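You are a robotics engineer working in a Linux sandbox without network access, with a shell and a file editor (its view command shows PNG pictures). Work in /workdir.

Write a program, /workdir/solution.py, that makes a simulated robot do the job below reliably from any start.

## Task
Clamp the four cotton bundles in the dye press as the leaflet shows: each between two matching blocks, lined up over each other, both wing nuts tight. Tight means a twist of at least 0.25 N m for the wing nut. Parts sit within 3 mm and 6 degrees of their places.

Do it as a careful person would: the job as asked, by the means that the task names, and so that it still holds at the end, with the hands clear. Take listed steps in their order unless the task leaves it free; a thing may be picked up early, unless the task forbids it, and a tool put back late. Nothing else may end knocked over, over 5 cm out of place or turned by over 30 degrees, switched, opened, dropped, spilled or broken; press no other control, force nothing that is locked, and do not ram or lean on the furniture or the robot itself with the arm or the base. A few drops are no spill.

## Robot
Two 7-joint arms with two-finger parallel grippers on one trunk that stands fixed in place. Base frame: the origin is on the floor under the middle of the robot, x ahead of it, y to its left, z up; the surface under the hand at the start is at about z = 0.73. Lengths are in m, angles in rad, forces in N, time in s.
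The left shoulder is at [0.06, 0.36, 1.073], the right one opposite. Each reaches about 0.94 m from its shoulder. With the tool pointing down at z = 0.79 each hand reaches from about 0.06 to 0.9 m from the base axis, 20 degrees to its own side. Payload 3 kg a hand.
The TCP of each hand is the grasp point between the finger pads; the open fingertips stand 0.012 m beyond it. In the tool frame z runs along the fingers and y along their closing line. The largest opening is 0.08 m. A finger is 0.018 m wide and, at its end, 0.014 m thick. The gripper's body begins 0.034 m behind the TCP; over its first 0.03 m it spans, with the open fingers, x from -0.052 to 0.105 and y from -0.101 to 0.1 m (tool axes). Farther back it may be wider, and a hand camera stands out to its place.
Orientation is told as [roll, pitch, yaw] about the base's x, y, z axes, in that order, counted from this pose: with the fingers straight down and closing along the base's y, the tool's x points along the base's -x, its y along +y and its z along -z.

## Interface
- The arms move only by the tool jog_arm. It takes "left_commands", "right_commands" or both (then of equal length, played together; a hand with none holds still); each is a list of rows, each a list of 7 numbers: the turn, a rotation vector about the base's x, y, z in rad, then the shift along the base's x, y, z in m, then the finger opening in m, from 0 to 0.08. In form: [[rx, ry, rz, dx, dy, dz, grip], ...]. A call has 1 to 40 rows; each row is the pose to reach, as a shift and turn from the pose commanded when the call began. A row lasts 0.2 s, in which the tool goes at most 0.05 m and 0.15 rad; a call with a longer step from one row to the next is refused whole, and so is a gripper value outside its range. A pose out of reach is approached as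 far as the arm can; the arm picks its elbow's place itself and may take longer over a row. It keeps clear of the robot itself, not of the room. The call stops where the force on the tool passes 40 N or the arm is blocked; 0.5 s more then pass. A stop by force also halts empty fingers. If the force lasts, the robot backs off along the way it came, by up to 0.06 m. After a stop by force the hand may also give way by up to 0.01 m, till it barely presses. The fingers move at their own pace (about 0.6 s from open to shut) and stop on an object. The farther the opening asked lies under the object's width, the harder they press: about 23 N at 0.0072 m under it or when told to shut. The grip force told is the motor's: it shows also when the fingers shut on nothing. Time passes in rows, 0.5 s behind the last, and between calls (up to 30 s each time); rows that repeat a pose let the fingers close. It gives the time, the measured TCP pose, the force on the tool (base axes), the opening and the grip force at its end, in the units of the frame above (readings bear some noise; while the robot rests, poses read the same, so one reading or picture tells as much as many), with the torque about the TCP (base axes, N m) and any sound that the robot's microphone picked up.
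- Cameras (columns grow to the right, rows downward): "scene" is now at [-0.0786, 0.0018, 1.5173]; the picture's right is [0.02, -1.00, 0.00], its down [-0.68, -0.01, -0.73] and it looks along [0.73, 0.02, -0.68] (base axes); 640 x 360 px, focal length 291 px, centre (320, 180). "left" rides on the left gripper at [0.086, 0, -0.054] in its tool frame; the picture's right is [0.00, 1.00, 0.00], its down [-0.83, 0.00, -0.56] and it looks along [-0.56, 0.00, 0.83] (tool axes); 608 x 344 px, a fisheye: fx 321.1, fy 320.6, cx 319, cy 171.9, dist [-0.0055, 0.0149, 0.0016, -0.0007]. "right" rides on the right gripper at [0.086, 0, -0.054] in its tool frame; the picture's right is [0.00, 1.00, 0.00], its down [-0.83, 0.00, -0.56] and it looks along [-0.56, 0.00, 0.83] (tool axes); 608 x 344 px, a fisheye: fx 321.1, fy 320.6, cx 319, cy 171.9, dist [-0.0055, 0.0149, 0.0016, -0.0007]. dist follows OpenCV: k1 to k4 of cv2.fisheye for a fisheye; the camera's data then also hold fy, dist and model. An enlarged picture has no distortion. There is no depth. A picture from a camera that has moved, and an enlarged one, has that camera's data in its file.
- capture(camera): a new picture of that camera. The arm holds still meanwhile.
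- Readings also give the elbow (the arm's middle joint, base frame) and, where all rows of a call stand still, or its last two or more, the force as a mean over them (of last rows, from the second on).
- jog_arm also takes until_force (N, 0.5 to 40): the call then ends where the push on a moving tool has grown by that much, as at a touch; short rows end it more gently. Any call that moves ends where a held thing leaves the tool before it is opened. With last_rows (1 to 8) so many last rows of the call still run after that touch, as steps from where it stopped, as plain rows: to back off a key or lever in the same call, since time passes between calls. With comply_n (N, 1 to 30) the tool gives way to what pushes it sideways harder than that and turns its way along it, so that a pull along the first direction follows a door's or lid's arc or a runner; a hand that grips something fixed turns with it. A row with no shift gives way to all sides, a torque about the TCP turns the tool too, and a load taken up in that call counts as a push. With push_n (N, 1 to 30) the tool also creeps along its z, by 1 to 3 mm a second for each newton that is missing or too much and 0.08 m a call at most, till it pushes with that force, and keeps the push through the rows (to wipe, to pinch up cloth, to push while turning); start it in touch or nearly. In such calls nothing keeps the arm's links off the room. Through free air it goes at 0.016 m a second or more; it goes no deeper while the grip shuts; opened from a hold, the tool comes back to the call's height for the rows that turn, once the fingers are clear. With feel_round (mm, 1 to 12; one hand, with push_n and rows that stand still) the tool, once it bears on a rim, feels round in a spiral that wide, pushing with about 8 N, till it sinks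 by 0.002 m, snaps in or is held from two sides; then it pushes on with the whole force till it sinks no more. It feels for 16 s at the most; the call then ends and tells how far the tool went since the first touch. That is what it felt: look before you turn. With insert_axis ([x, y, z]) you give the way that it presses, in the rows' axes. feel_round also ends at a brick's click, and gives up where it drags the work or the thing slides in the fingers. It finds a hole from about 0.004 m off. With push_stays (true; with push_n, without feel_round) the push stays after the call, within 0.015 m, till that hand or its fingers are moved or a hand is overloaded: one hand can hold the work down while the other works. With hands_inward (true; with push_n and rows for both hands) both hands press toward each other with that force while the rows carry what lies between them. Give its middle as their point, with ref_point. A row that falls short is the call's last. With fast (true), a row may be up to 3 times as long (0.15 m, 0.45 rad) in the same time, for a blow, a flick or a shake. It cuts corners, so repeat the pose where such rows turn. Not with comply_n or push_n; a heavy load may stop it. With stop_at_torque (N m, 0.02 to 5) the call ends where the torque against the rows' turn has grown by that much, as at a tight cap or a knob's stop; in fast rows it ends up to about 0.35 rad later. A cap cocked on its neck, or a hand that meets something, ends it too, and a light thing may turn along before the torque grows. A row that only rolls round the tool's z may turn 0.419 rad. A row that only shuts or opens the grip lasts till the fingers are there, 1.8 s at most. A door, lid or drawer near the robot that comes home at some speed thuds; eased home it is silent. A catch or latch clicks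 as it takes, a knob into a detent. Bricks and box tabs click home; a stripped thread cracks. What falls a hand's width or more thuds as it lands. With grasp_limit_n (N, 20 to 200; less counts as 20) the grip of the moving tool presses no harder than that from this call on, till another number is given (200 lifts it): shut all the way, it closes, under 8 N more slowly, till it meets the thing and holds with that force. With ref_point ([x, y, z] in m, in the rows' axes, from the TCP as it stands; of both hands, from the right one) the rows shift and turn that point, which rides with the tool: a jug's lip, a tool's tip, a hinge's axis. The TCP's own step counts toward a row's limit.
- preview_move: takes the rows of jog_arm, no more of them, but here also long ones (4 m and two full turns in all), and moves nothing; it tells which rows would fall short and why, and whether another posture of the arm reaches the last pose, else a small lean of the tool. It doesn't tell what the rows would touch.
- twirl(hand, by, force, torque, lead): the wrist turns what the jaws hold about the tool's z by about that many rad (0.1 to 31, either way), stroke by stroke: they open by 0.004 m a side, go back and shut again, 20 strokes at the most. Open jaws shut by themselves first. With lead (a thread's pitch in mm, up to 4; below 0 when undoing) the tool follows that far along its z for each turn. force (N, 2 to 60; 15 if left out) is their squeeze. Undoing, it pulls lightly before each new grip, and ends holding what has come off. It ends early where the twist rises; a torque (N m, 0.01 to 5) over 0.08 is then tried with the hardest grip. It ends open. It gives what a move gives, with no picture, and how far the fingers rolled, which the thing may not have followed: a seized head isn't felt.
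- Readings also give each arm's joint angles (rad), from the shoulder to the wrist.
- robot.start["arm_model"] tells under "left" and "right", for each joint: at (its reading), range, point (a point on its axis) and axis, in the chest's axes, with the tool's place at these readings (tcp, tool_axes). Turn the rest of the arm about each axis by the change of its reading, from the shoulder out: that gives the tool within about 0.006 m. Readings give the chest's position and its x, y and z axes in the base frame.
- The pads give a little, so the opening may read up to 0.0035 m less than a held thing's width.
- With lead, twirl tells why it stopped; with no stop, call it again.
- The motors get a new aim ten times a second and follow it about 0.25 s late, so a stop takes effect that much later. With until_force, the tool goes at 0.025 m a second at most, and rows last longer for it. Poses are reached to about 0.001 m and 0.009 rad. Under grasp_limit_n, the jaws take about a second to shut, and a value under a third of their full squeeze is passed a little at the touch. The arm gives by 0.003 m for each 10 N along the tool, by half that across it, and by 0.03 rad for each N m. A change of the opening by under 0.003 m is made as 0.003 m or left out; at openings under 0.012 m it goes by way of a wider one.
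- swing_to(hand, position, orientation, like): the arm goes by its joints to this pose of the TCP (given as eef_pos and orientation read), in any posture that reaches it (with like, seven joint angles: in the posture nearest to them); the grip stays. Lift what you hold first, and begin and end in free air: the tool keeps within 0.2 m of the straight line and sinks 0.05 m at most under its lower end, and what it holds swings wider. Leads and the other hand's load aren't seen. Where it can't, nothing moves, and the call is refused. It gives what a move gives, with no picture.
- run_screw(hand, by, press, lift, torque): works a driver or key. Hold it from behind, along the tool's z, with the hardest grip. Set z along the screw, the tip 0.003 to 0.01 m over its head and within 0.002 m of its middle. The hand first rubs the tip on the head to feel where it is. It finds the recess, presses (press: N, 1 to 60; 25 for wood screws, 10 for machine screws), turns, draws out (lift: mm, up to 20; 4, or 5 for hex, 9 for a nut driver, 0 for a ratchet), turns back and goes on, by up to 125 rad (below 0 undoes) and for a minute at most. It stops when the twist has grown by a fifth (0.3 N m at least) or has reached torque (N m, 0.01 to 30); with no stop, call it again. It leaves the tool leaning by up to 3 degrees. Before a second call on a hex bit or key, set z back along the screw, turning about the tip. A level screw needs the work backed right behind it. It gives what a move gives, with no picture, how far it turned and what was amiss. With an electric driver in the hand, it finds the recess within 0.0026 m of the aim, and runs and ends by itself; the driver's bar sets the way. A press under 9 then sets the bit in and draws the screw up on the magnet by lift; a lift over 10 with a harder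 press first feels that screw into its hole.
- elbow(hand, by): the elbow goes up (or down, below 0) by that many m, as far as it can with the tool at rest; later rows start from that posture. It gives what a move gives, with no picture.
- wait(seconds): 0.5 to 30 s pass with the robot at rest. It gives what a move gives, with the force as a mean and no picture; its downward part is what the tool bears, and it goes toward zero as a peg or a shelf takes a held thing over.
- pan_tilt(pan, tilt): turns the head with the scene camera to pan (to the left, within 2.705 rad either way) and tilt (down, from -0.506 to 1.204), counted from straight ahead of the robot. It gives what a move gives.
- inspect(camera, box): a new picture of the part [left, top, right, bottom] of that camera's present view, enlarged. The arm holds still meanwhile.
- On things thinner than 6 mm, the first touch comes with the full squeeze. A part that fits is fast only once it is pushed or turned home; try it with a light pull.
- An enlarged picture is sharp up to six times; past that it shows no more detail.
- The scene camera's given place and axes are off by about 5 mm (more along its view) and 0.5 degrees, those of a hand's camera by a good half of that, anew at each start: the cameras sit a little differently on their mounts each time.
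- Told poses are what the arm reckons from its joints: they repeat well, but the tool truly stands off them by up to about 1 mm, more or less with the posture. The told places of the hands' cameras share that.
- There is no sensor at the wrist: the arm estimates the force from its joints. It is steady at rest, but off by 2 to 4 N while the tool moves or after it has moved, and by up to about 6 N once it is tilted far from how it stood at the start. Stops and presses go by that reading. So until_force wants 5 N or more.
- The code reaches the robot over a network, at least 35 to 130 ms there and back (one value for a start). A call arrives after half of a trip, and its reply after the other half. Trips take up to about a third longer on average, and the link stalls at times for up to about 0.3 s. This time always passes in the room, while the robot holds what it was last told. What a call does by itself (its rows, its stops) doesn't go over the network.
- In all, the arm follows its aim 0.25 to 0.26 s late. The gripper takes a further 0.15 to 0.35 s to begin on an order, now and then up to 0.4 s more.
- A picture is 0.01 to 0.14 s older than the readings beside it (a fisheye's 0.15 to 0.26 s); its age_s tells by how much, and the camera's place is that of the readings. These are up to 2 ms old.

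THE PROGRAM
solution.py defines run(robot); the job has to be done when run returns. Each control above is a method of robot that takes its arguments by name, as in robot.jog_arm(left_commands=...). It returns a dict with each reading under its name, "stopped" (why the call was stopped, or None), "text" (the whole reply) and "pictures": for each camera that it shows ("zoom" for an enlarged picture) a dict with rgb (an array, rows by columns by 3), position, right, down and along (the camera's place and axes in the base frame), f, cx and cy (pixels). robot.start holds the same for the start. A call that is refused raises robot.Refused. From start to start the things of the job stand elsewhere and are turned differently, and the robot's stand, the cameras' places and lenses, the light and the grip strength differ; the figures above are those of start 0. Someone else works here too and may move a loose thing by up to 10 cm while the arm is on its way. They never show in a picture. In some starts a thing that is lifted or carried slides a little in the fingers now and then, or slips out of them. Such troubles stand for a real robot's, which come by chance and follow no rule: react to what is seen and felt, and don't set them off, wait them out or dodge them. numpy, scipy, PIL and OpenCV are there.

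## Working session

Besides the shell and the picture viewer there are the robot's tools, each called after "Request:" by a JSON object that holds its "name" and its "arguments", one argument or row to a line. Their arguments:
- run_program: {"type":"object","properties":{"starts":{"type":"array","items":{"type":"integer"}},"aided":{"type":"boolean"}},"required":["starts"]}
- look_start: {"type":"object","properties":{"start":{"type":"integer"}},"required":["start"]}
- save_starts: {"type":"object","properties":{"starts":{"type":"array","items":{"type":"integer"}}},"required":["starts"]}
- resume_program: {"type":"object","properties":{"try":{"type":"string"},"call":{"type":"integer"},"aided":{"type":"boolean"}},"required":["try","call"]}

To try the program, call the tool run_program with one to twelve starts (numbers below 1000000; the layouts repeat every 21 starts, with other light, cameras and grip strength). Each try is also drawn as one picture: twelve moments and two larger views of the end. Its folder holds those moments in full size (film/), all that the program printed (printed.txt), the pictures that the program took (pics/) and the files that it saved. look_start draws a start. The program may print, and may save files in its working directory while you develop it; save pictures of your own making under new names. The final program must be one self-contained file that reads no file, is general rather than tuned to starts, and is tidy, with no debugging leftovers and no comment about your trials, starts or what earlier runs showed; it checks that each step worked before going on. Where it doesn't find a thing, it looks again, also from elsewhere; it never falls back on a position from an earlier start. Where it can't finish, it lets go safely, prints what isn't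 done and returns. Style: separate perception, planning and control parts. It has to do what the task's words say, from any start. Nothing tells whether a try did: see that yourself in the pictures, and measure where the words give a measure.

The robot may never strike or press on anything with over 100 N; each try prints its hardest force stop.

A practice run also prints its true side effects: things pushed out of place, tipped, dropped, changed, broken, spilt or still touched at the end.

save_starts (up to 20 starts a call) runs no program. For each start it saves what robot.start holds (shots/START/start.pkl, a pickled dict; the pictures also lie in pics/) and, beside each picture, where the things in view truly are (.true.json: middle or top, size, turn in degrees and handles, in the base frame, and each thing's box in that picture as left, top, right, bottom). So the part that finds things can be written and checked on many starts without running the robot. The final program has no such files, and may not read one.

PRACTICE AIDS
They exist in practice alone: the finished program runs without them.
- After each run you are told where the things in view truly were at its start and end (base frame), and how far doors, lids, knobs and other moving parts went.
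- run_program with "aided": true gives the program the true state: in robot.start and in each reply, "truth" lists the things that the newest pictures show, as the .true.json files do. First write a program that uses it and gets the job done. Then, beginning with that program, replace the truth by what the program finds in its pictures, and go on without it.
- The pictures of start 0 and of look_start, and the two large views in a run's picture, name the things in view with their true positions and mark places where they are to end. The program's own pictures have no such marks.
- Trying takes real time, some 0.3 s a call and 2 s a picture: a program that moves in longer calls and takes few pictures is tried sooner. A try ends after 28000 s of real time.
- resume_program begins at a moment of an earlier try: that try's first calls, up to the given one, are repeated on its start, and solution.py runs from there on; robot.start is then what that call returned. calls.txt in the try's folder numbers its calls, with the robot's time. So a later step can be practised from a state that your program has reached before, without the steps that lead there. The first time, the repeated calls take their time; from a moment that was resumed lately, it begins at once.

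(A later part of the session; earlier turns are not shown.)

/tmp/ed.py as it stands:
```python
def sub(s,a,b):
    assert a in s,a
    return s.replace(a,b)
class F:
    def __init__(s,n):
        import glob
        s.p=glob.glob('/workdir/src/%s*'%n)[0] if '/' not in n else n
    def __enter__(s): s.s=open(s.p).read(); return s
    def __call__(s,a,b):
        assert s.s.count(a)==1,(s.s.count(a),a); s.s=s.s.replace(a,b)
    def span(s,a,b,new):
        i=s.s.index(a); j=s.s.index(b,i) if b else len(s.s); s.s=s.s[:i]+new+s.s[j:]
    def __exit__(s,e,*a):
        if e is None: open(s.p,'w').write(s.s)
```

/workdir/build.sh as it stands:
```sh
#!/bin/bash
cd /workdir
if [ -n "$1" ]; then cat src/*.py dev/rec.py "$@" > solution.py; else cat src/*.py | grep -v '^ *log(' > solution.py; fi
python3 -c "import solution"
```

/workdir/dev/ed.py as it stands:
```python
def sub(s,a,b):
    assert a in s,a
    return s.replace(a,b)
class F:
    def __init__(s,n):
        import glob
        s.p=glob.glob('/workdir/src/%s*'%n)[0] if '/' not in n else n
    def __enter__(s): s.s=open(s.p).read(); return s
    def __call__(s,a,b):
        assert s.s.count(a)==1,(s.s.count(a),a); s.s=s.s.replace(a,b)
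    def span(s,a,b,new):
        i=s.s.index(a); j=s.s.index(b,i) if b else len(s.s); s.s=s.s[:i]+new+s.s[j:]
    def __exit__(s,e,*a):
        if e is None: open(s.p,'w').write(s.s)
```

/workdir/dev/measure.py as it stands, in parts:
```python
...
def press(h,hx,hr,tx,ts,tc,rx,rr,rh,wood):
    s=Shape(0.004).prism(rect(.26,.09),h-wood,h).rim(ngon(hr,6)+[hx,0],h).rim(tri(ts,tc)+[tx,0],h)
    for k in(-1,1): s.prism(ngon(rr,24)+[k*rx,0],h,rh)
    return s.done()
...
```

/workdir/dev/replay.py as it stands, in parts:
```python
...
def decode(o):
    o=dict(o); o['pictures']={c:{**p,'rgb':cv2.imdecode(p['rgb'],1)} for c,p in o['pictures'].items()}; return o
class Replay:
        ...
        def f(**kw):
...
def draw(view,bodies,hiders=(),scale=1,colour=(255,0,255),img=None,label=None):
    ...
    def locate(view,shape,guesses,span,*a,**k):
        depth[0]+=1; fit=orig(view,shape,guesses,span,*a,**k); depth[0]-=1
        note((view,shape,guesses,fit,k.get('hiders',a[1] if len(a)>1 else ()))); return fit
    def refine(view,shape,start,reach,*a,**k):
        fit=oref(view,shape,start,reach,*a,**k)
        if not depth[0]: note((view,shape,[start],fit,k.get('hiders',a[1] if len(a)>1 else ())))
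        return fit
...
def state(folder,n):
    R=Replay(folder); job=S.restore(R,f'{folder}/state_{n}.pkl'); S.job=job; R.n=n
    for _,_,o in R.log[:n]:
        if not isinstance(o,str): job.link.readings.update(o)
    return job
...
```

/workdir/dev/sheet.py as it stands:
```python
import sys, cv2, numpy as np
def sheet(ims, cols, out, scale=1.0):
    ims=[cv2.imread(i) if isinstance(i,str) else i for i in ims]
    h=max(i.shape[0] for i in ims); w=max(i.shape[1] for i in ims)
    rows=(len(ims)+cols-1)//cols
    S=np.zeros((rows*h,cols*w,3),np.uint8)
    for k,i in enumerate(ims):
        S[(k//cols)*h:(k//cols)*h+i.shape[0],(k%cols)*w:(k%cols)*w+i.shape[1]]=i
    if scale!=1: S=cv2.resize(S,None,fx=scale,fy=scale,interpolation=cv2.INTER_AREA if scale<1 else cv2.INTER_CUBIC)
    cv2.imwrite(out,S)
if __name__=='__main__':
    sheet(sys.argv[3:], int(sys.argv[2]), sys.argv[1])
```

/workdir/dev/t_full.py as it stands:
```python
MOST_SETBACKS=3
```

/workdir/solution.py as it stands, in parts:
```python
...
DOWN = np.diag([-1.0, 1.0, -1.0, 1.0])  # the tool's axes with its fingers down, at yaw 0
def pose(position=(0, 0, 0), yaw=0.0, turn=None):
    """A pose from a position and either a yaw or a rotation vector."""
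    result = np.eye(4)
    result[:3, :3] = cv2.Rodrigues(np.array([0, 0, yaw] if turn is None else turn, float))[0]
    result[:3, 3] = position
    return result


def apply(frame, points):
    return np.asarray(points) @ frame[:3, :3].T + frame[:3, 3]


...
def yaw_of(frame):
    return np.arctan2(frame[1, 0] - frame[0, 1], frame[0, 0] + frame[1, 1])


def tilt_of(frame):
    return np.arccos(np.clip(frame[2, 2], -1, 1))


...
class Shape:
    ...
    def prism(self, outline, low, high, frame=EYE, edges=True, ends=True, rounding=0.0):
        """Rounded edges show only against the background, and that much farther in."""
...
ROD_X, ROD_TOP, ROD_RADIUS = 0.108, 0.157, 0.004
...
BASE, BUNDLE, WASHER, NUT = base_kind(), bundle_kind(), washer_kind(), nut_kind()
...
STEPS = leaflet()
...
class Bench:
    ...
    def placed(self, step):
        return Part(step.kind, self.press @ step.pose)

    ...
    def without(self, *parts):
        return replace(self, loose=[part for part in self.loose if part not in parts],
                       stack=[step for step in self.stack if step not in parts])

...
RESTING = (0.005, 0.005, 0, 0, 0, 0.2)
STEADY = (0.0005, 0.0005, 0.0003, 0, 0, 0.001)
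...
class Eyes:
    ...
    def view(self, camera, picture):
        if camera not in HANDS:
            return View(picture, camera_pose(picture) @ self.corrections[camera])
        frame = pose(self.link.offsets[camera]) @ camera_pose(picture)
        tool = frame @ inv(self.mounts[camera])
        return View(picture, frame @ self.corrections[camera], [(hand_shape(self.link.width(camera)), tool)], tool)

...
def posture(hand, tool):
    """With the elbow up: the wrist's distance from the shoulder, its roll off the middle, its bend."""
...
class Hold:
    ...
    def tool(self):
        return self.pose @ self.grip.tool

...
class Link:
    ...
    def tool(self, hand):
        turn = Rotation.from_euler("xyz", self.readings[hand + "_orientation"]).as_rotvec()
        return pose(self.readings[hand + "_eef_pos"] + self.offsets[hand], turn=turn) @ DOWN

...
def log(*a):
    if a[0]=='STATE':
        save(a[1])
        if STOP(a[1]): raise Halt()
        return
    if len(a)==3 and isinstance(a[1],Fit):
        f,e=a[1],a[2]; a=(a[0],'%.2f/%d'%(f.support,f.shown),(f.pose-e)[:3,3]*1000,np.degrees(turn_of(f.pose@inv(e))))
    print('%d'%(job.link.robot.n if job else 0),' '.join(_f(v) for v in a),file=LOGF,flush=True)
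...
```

View /tmp/s.png

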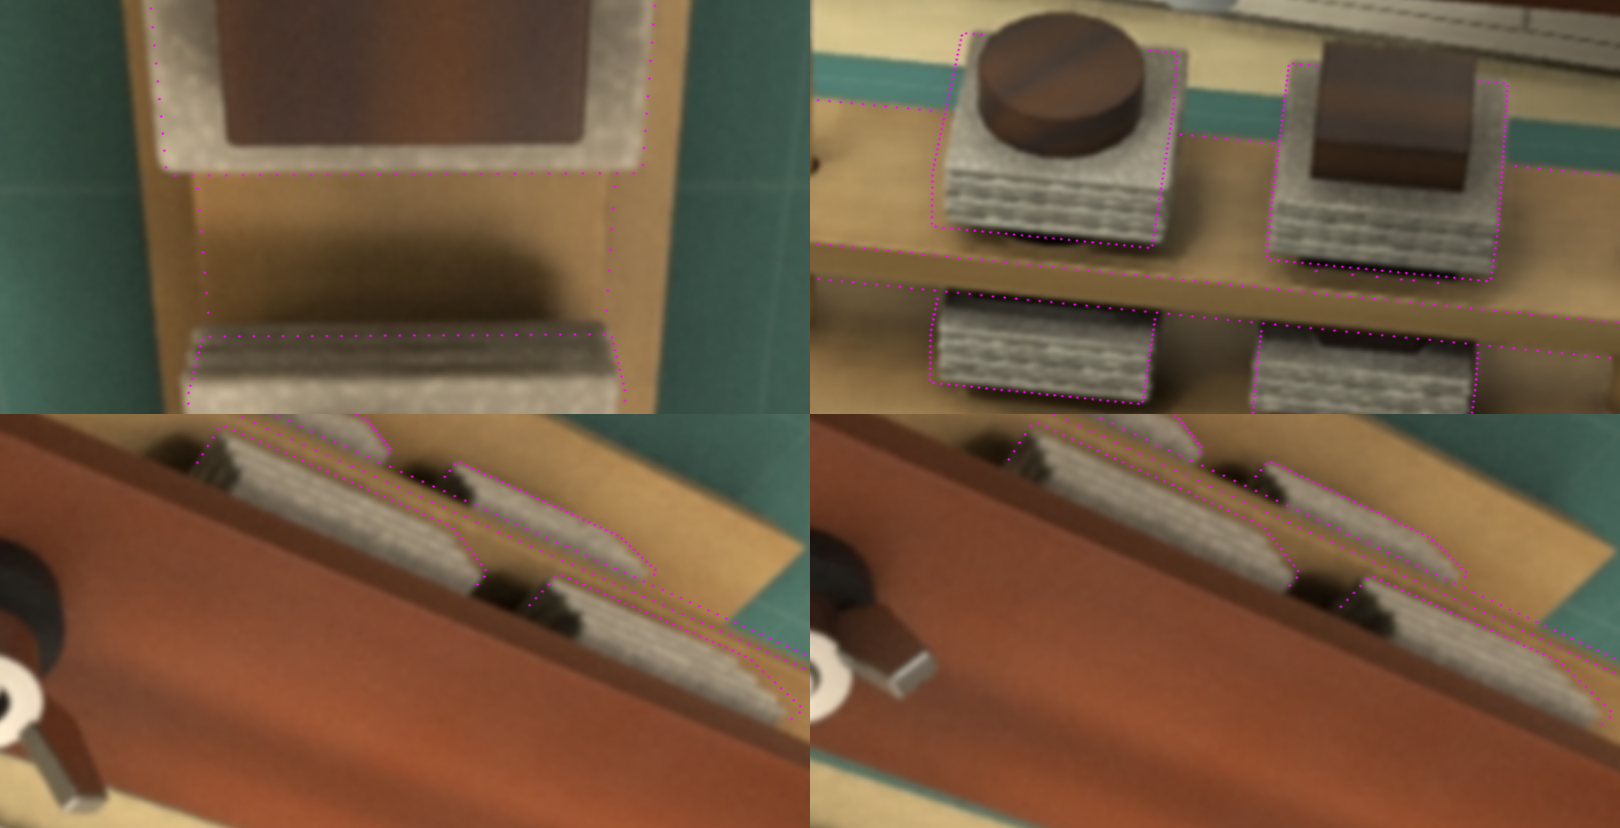

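```bash
cd /workdir && cat > /tmp/b2.py <<'E'
import sys; sys.path.insert(0,'/workdir/dev')
from replay import *
import glob, time
from solution import *
S.log=lambda *a:None
folder='/workdir/runs/035_start1'
ims=[]
for n in (374,388,394,408,414,426,432,437):
    ns=max(k for k in (int(p.split('_')[-1][:-4]) for p in glob.glob(folder+'/state_*.pkl')) if k<=n)
    job=state(folder,ns); R=job.link.robot; b=job.bench
    for _,_,o in R.log[:n]: job.link.readings.update(o)
    name,kw,o=R.log[n-1]; view=job.eyes.view(kw['camera'],decode(o)['pictures']['zoom'])
    b.press=pose((0.7198,0.0539,0.7392),np.radians(-89.52))
    step=STEPS[9]; p=b.placed(step); f=refine(view,*p.body,0.003,RESTING,[b.without(step).press_body])
    print(n,kw['camera'],'%.2f/%d'%(f.support,f.shown),(f.pose-p.pose)[:2,3]*1000,'eye',(view.eye-p.pose[:3,3]),'yaw %d'%np.degrees(yaw_of(view.tool@DOWN)))
    ims.append(draw(view,[p.body],[b.without(step).press_body],label=str(n)))
sheet(ims,4,'/tmp/s.png',0.7)
E
python3 /tmp/b2.py
```

```text
374 left 1.00/130 [ 1.0971 -1.0435] eye [ 0.0033 -0.0895  0.1098] yaw 90
388 right 1.00/60 [ 1.2005 -2.2854] eye [0.0017 0.005  0.1146] yaw -89
394 right 1.00/64 [ 1.1469 -2.3257] eye [0.0019 0.0044 0.1141] yaw -89
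408 left 0.93/130 [ 0.9297 -1.0186] eye [-0.021  -0.0866  0.1278] yaw 75
414 left 0.93/103 [ 0.792  -0.2341] eye [-0.021  -0.0857  0.1275] yaw 75
426 left 0.84/58 [ 1.0134 -1.2283] eye [-0.0006  0.0051  0.1282] yaw -89
432 left 0.78/59 [ 0.9826 -1.3492] eye [-0.0009  0.0048  0.1277] yaw -89
437 right 1.00/111 [ 1.1093 -1.9506] eye [-0.     -0.1207  0.2015] yaw 90
```

View /tmp/s.png

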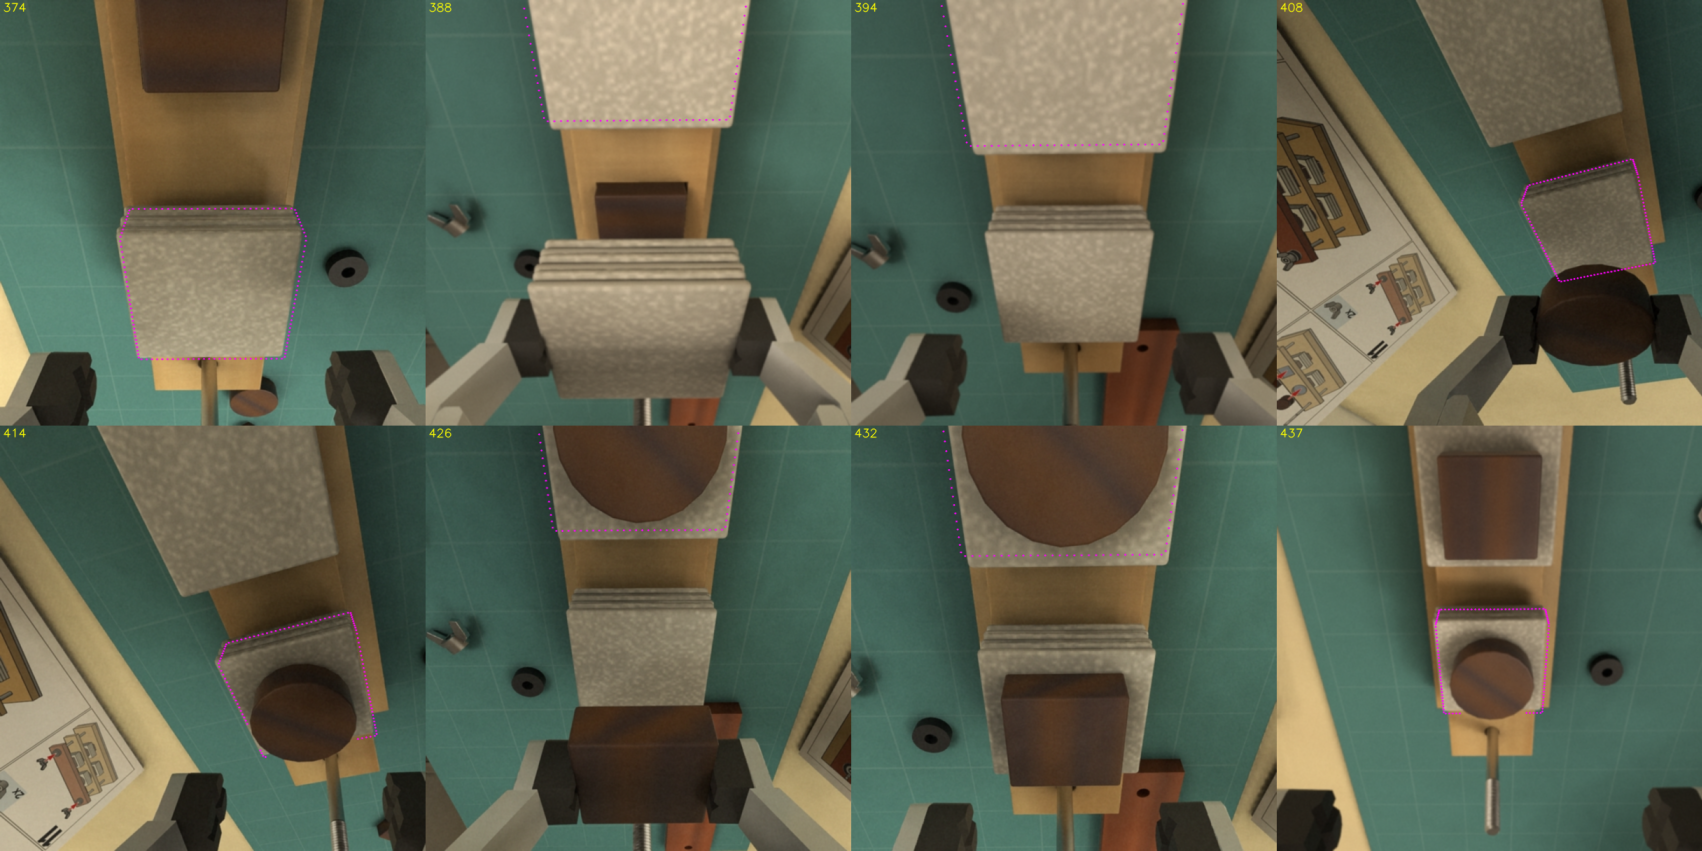

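```bash
cd /workdir && cat > /tmp/b3.py <<'E'
import sys; sys.path.insert(0,'/workdir/dev')
from replay import *
import glob, time
from solution import *
S.log=lambda *a:None
for st in (1,3,4,7,9,23,29):
    folder='/workdir/runs/035_start%d'%st
    L=[l.split() for l in open(folder+'/log.txt')]
    acts=[(int(l[0]),l) for l in L if l[1]=='ACTION']
    last={int(l[3]):acts[i+1][0] for i,(n,l) in enumerate(acts[:-1]) if l[2]=='MOUNT'}
    job=state(folder,last[12]); R=job.link.robot; b=job.bench; P=b.press.copy()
    def V(n):
        for _,_,o in R.log[:n]: job.link.readings.update(o)
        name,kw,o=R.log[n-1]; return kw['camera'],job.eyes.view(kw['camera'],decode(o)['pictures']['zoom'])
    ns=max(n for n in range(1,last[13]) if R.log[n-1][1].get('camera')=='scene')
    _,sv=V(ns); b.stack=STEPS[:13]; sp=locate(sv,BASE.shape,[P],0.006,(0.002,0.002,0.002,0.005,0.005,0.01),[b.placed(s).body for s in b.stack]).pose
    out=[]
    for i in (2,3,9,10,11,12):
        step=STEPS[i]
        b.stack=STEPS[:13]; b.press=sp; p=b.placed(step); ys=(refine(sv,*p.body,0.003,RESTING,[b.without(step).press_body]).pose-p.pose)[1,3]
        cam,v=V(last[i]); b.stack=STEPS[:i+1]; b.press=P; p=b.placed(step)
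        y=(refine(v,*p.body,0.003,RESTING,[b.without(step).press_body]).pose-p.pose)[1,3]
        f=refine(v,BASE.shape,P,0.002,STEADY,[b.placed(s).body for s in b.stack])
        out.append('%d%s %4.1f|%4.1f %4.1f'%(i,cam[0],ys*1000,y*1000,(y-(f.pose-P)[1,3])*1000))
    print(st,*out,sep='   ')
E
python3 /tmp/b3.py
```

```text
1   2l -1.7|-0.3 -0.8   3r  1.0| 0.9  0.7   9l -2.3|-1.3 -1.4   10r -0.3|-0.4 -0.3   11l -0.8|-0.3 -0.0   12l  0.3|-0.2 -0.1
3   2r -0.4|-0.3 -0.8   3r  0.8| 0.7  0.4   9r -1.6|-0.6 -0.7   10r  0.5| 0.3  0.4   11l -0.4| 0.4  0.4   12l -0.0| 0.4  0.5
4   2r -1.2|-1.3 -1.2   3r  0.5| 0.1  0.2   9r -0.7|-0.6 -0.8   10r  1.4| 0.9  1.0   11l -0.6| 0.0  0.0   12l  0.7| 0.6  0.8
7   2r -0.9|-0.5 -0.7   3r  1.1| 0.6  0.3   9r  0.1| 0.2  0.1   10r  1.1| 0.2  0.4   11l  0.2| 0.2  0.3   12l -0.2|-0.5 -0.3
9   2r -0.1|-0.0 -0.2   3r  1.1| 0.3  0.6   9r -0.9|-0.7 -0.8   10r  0.8| 0.2  0.3   11l  0.0| 0.2  0.3   12l -0.1|-0.4 -0.2
23   2r -0.4|-0.4 -0.9   3r  1.0| 0.8  0.3   9r -0.7|-0.8 -0.9   10r  0.8| 0.4  0.5   11l  0.0| 0.1  0.1   12l  1.3| 0.2  0.4
29   2r -1.0|-0.4 -0.6   3r  0.8| 0.7  0.6   9r -1.0|-0.0 -0.2   10r  0.8| 0.4  0.5   11l -0.7|-0.2 -0.3   12l  0.1| 0.1  0.2
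```

```bash
cd /workdir && PYTHONPATH=dev python3 - <<'E'
from ed import F
with F('10') as f:
    f("prism(outline, 0, 0.0184, rounding=0.0003)","prism(outline, 0.0003, 0.0188, rounding=0.0003)")
E
./build.sh dev/t_full.py; python3 /tmp/b3.py | head -3; cat > /tmp/c.py <<'E'
import sys; sys.path.insert(0,'/workdir/dev')
from replay import *
from solution import *
S.log=lambda *a:None
folder='/workdir/runs/035_start6'
job=state(folder,519); R=job.link.robot; b=job.bench
print('press',b.press[:3,3],np.degrees(yaw_of(b.press)),'mat',b.mat[:3,3],[(p.kind.name,p.pose[:3,3],int(np.degrees(yaw_of(p.pose)))) for p in b.loose])
rods=apply(b.press,[[x,0,ROD_TOP] for x in (-ROD_X,ROD_X)])
for n in (521,522,533,544,575,576,577,578):
    name,kw,o=R.log[n-1]; job.link.readings.update(o); T=job.link.tool('right')
    print(n,name,T[:3,3],'yaw %d tilt %d'%(np.degrees(yaw_of(T@DOWN)),np.degrees(tilt_of(T@DOWN))),'F',o['right_contact_force'],'M',o['right_ft_torque'],'q',np.round(o['right_joint angles'],2),'elb',o['right_elbow'],'rod in tool',apply(inv(T),rods[1]),np.round(posture('right',T),3))
print(R.log[532][2]['text'][:700])
E
python3 /tmp/c.py; ls runs/035_start6/film; sed -n '522p;533p;544p;578p' runs/035_start6/calls.txt | cut -c1-80
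```

```text
1   2l -1.8|-0.6 -1.0   3r  1.1| 1.2  0.9   9l -2.4|-1.5 -1.7   10r -0.3|-0.2 -0.0   11l -0.8|-0.6 -0.3   12l  0.3|-0.1 -0.0
3   2r -0.4|-0.5 -1.1   3r  0.8| 0.9  0.6   9r -1.6|-0.8 -1.0   10r  0.5| 0.5  0.7   11l -0.4| 0.2  0.2   12l  0.1| 0.5  0.6
4   2r -1.3|-1.5 -1.4   3r  0.5| 0.3  0.4   9r -0.7|-0.9 -1.0   10r  1.5| 1.1  1.3   11l -0.6|-0.2 -0.2   12l  0.7| 0.7  0.9
press [ 0.7186 -0.0323  0.7395] -93.4040205811361 mat [ 0.8301 -0.0052  0.739 ] [('clamp bar', array([ 0.9267, -0.3063,  0.739 ]), -90), ('washer', array([ 0.7444, -0.4199,  0.739 ]), 0), ('washer', array([0.7446, 0.4766, 0.73  ]), -59), ('wing nut', array([ 0.7297, -0.491 ,  0.73  ]), 90), ('wing nut', array([0.6742, 0.2112, 0.7468]), 37)]
521 swing_to [ 0.4002 -0.56    0.9797] yaw 17 tilt 0 F [0.8, -0.7, 1.4] M [0.12, 0.28, 0.05] q [-0.54 -0.33  0.01  2.68  0.    0.78 -0.83] elb [0.0399, -0.3472, 1.399] rod in tool [-0.4215  0.3102  0.0817] [0.326 0.041 0.996]
522 jog_arm [ 0.9275 -0.1914  0.8557] yaw 169 tilt 44 F [-1.5, -1.0, 0.5] M [0.04, 0.0, 0.07] q [ 0.08  1.2   0.15  1.03 -0.42  0.15 -2.5 ] elb [0.3821, -0.323, 1.112] rod in tool [-0.1402 -0.043  -0.1707] [0.689 1.974 0.338]
533 jog_arm [ 0.9285 -0.1929  0.8566] yaw 169 tilt 44 F [1.3, 0.6, 0.0] M [0.02, 0.13, -0.08] q [ 0.08  1.2   0.14  1.03 -0.39  0.16 -2.51] elb [0.3819, -0.3211, 1.1108] rod in tool [-0.1425 -0.043  -0.1704] [0.689 1.971 0.345]
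544 jog_arm [ 0.9282 -0.1915  0.8554] yaw 170 tilt 44 F [0.7, -1.2, -0.5] M [0.09, 0.14, 0.1] q [ 0.07  1.2   0.16  1.03 -0.42  0.15 -2.5 ] elb [0.382, -0.3239, 1.11] rod in tool [-0.1404 -0.0443 -0.1713] [0.689 1.989 0.336]
575 wait [ 0.9266 -0.1901  0.8064] yaw 170 tilt 44 F [0.1, -1.5, -0.1] M [0.3, 0.07, 0.06] q [-0.06  1.4   0.43  0.85 -0.96  0.23 -2.25] elb [0.3859, -0.3459, 1.0541] rod in tool [-0.1064 -0.0553 -0.2054] [0.699 1.983 0.314]
00_0s.png
01_29s.png
02_69s.png
03_112s.png
04_170s.png
05_244s.png
06_308s.png
07_429s.png
08_597s.png
09_779s.png
10_866s.png
11_982s.png
522 853.3 s jog_arm
533 882.2 s jog_arm
544 910.9 s jog_arm
578 970.0 s jog_armTraceback (most recent call last):
  File "/tmp/c.py", line 11, in <module>
    print(n,name,T[:3,3],'yaw %d tilt %d'%(np.degrees(yaw_of(T@DOWN)),np.degrees(tilt_of(T@DOWN))),'F',o['right_contact_force'],'M',o['right_ft_torque'],'q',np.round(o['right_joint angles'],2),'elb',o['right_elbow'],'rod in tool',apply(inv(T),rods[1]),np.round(posture('right',T),3))
                                                                                                       ~^^^^^^^^^^^^^^^^^^^^^^^
KeyError: 'right_contact_force'
```

```bash
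cd /workdir && cat > /tmp/c.py <<'E'
import sys; sys.path.insert(0,'/workdir/dev')
from replay import *
from solution import *
S.log=lambda *a:None
folder='/workdir/runs/035_start6'
job=state(folder,519); R=job.link.robot; b=job.bench
m=R.start['arm_model']['right']
print({k:v for k,v in m.items() if k!='joints'} if isinstance(m,dict) else m)
for j in m.get('joints',[]): print(j)
for n in (522,574,576,577,578):
    name,kw,o=R.log[n-1]
    if name!='jog_arm': print(n,name); continue
    r=np.array(kw.get('right_commands',[[0]*7])); print(n,len(r)); print(r[-6:,:6] if n<577 else r[-1]); print(o.get('right_eef_pos'),o.get('right_orientation'),o.get('right_joint angles'),o.get('right_contact_force'))
print(R.log[532][2]['text'][:500])
print(R.log[577][2]['text'][:300])
E
python3 /tmp/c.py; awk '$1>=522 && $1<=600' runs/035_start6/log.txt | grep "press" | cut -c1-100
```

```text
{'at': [0.2152, -0.18274, 0.0939, 2.39773, 0.02164, 0.92642, 0.29479], 'range': [[-2.86234, 2.86234], [-1.72788, 1.72788], [-2.86234, 2.86234], [0.10472, 3.03687], [-2.86234, 2.86234], [-0.57596, 3.12414], [-3.64774, 2.07694]], 'point': [[0.06, -0.36, 0.0], [0.06, -0.36, 0.0], [0.0039, -0.3723, 0.3107], [0.0811, -0.3475, 0.3257], [0.4217, -0.2422, 0.1607], [0.4217, -0.2422, 0.1607], [0.5059, -0.2167, 0.0537]], 'axis': [[0.0, 0.0, 1.0], [-0.2135, 0.9769, 0.0], [-0.1776, -0.0388, 0.9833], [-0.3026, 0.953, -0.017], [0.7647, 0.2321, -0.6011], [-0.2903, 0.9569, 0.0002], [-0.0006, 0.0, -1.0]], 'slides': [False, False, False, False, False, False, False], 'tcp': [0.5058, -0.2167, -0.0463], 'tool_axes': [[-1.0, 0.0002, 0.0006], [0.0002, 1.0, 0.0], [-0.0006, 0.0, -1.0]]}
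522 36
[[-0.9609 -0.4291  2.4899  0.5268  0.3703  0.0061]
 [-0.9609 -0.4291  2.4899  0.5268  0.3703 -0.0388]
 [-0.9609 -0.4291  2.4899  0.5268  0.3703 -0.0837]
 [-0.9609 -0.4291  2.4899  0.5268  0.3703 -0.1285]
 [-0.9609 -0.4291  2.4899  0.5268  0.3703 -0.1734]
 [-0.9609 -0.4291  2.4899  0.5268  0.3703 -0.1734]]
[0.9275, -0.1915, 0.8552] [-0.332, 0.714, 2.84] [0.079, 1.199, 0.147, 1.031, -0.422, 0.154, -2.496] [-1.5, -1.0, 0.5]
574 20
[[-0.8876 -0.3801  1.3038  0.0735 -0.0407  0.    ]
 [-0.9611 -0.3984  1.3818  0.0784 -0.0434  0.    ]
 [-0.9611 -0.3984  1.3818  0.0784 -0.0434 -0.0381]
 [-0.9611 -0.3984  1.3818  0.0784 -0.0434 -0.0762]
 [-0.9611 -0.3984  1.3818  0.0784 -0.0434 -0.1142]
 [-0.9611 -0.3984  1.3818  0.0784 -0.0434 -0.1142]]
[0.9266, -0.1901, 0.8059] [-0.333, 0.717, 2.845] [-0.065, 1.396, 0.433, 0.85, -0.962, 0.227, -2.253] [-0.1, -1.7, -0.3]
576 inspect
577 3
[ 0.0001 -0.0005  0.0012  0.002   0.0012 -0.032   0.    ]
[0.9301, -0.1938, 0.7765] [-0.333, 0.721, 2.84] [-0.035, 1.525, 0.459, 0.691, -0.922, 0.244, -2.337] [-1.0, -1.2, -1.2]
578 4
[ 0.    -0.     0.     0.     0.    -0.008  0.   ]
[0.9317, -0.1933, 0.7742] [-0.338, 0.728, 2.835] [-0.026, 1.553, 0.468, 0.648, -0.908, 0.248, -2.36] [-0.5, 0.0, 0.1]
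time_s: 882.2
left_eef_pos: [0.3997, 0.5603, 0.9782]
left_orientation: [0.002, -0.002, -0.302]
left_contact_force: [-0.1, 0.6, -1.0]
left_ft_torque: [0.03, -0.04, -0.01]
left_grip_width: 0.0483
left_gripper_force: 0.0
left_joint angles: [-0.541, -0.326, 0.009, 2.684, 0.005, 0.782, -0.84]
left_elbow: [0.041, 0.3469, 1.399]
right_eef_pos: [0.9285, -0.193, 0.8561]
right_orientation: [-0.335, 0.71, 2.833]
right_contact_force: [1.3, 0.6, 0.0]
right_ft_torque: [0.02, 0.13, -0.08]
right_grip_width: 0.0
time_s: 970.0
left_eef_pos: [0.3997, 0.56, 0.9784]
left_orientation: [0.002, -0.002, -0.302]
left_contact_force: [-0.2, 0.1, -0.1]
left_ft_torque: [0.03, -0.06, -0.02]
left_grip_width: 0.0483
left_gripper_force: 0.1
left_joint angles: [-0.539, -0.326, 0.007, 2.684, 0.003, 0.782, -0.838]
left_elbow: 
528 whole press 0.80/1044 [0.5 0.5 -0.5] [0.0 0.0 -0.1]
529 press 0.78/287 [-0.7 -0.1 0.0] [-0.0 -0.0 0.1]
539 whole press 0.75/1043 [0.6 0.1 -0.0] [0.0 0.0 0.0]
540 press 0.82/288 [-0.8 0.0 -0.0] [-0.0 -0.0 0.0]
550 whole press 0.70/1044 [0.5 0.2 0.0] [0.0 0.0 -0.1]
551 press 0.76/286 [-0.5 -0.2 0.2] [-0.0 -0.0 0.0]
566 press 0.88/23 [0.1 -0.0 0.2] [-0.0 0.0 0.0]
```

```bash
cd /workdir && cat > dev/fk.py <<'E'
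import numpy as np
from scipy.spatial.transform import Rotation as Ro
def fk(m,q,chest=np.array([0,0,1.0728])):
    P=np.array(m['point']+[m['tcp']],float); A=np.array(m['axis'],float)
    for i in range(7):
        r=Ro.from_rotvec(A[i]*(q[i]-m['at'][i])); P[i+1:]=P[i]+r.apply(P[i+1:]-P[i]); 
        if i<6: A[i+1:]=r.apply(A[i+1:])
    return P+chest,A
E
cat > /tmp/c.py <<'E'
import sys; sys.path.insert(0,'/workdir/dev')
from replay import *
from solution import *
from fk import fk
S.log=lambda *a:None
folder='/workdir/runs/035_start6'
job=state(folder,519); R=job.link.robot; b=job.bench
m=R.start['arm_model']['right']
rod=apply(b.press,np.array([ROD_X,0,ROD_TOP]))
for n in (522,533,544,575,577,578):
    o=R.log[n-1][2]; P,A=fk(m,o['right_joint angles']); W=P[5]; z,y=A[4],A[5]; x=np.cross(y,z)
    print(n,'W',W,'hinge',y,'rod in link5',(rod-W)@np.c_[x,y,z],'tcp err',P[7]-o['right_eef_pos'])
print(R.start['arm_model']['left']['axis'][5])
E
python3 /tmp/c.py
```

```text
522 W [ 0.7307 -0.2526  0.9445] hinge [-0.3729  0.9066 -0.1973] rod in link5 [0.004  0.1183 0.0358] tcp err [0.0004 0.0006 0.0004]
533 W [ 0.7309 -0.2526  0.9438] hinge [-0.3589  0.9152 -0.1829] rod in link5 [0.006  0.1183 0.0347] tcp err [ 0.0001  0.0001 -0.0013]
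544 W [ 0.7312 -0.2539  0.9433] hinge [-0.3706  0.9088 -0.1916] rod in link5 [0.0036 0.1194 0.035 ] tcp err [ 0.0007 -0.0002  0.001 ]
575 W [ 0.7391 -0.2711  0.8997] hinge [-0.5135  0.7812 -0.355 ] rod in link5 [-0.0624  0.1172  0.0153] tcp err [ 0.0003 -0.0002  0.    ]
577 W [ 0.7384 -0.2668  0.8672] hinge [-0.4655  0.8304 -0.3059] rod in link5 [-0.0763  0.1085 -0.0045] tcp err [ 0.0002  0.0009 -0.0003]
578 W [ 0.7386 -0.2655  0.8631] hinge [-0.4489  0.8445 -0.2919] rod in link5 [-0.0762  0.108  -0.0075] tcp err [ 0.0005 -0.0001  0.    ]
[0.0584, 0.9983, -0.0008]
```

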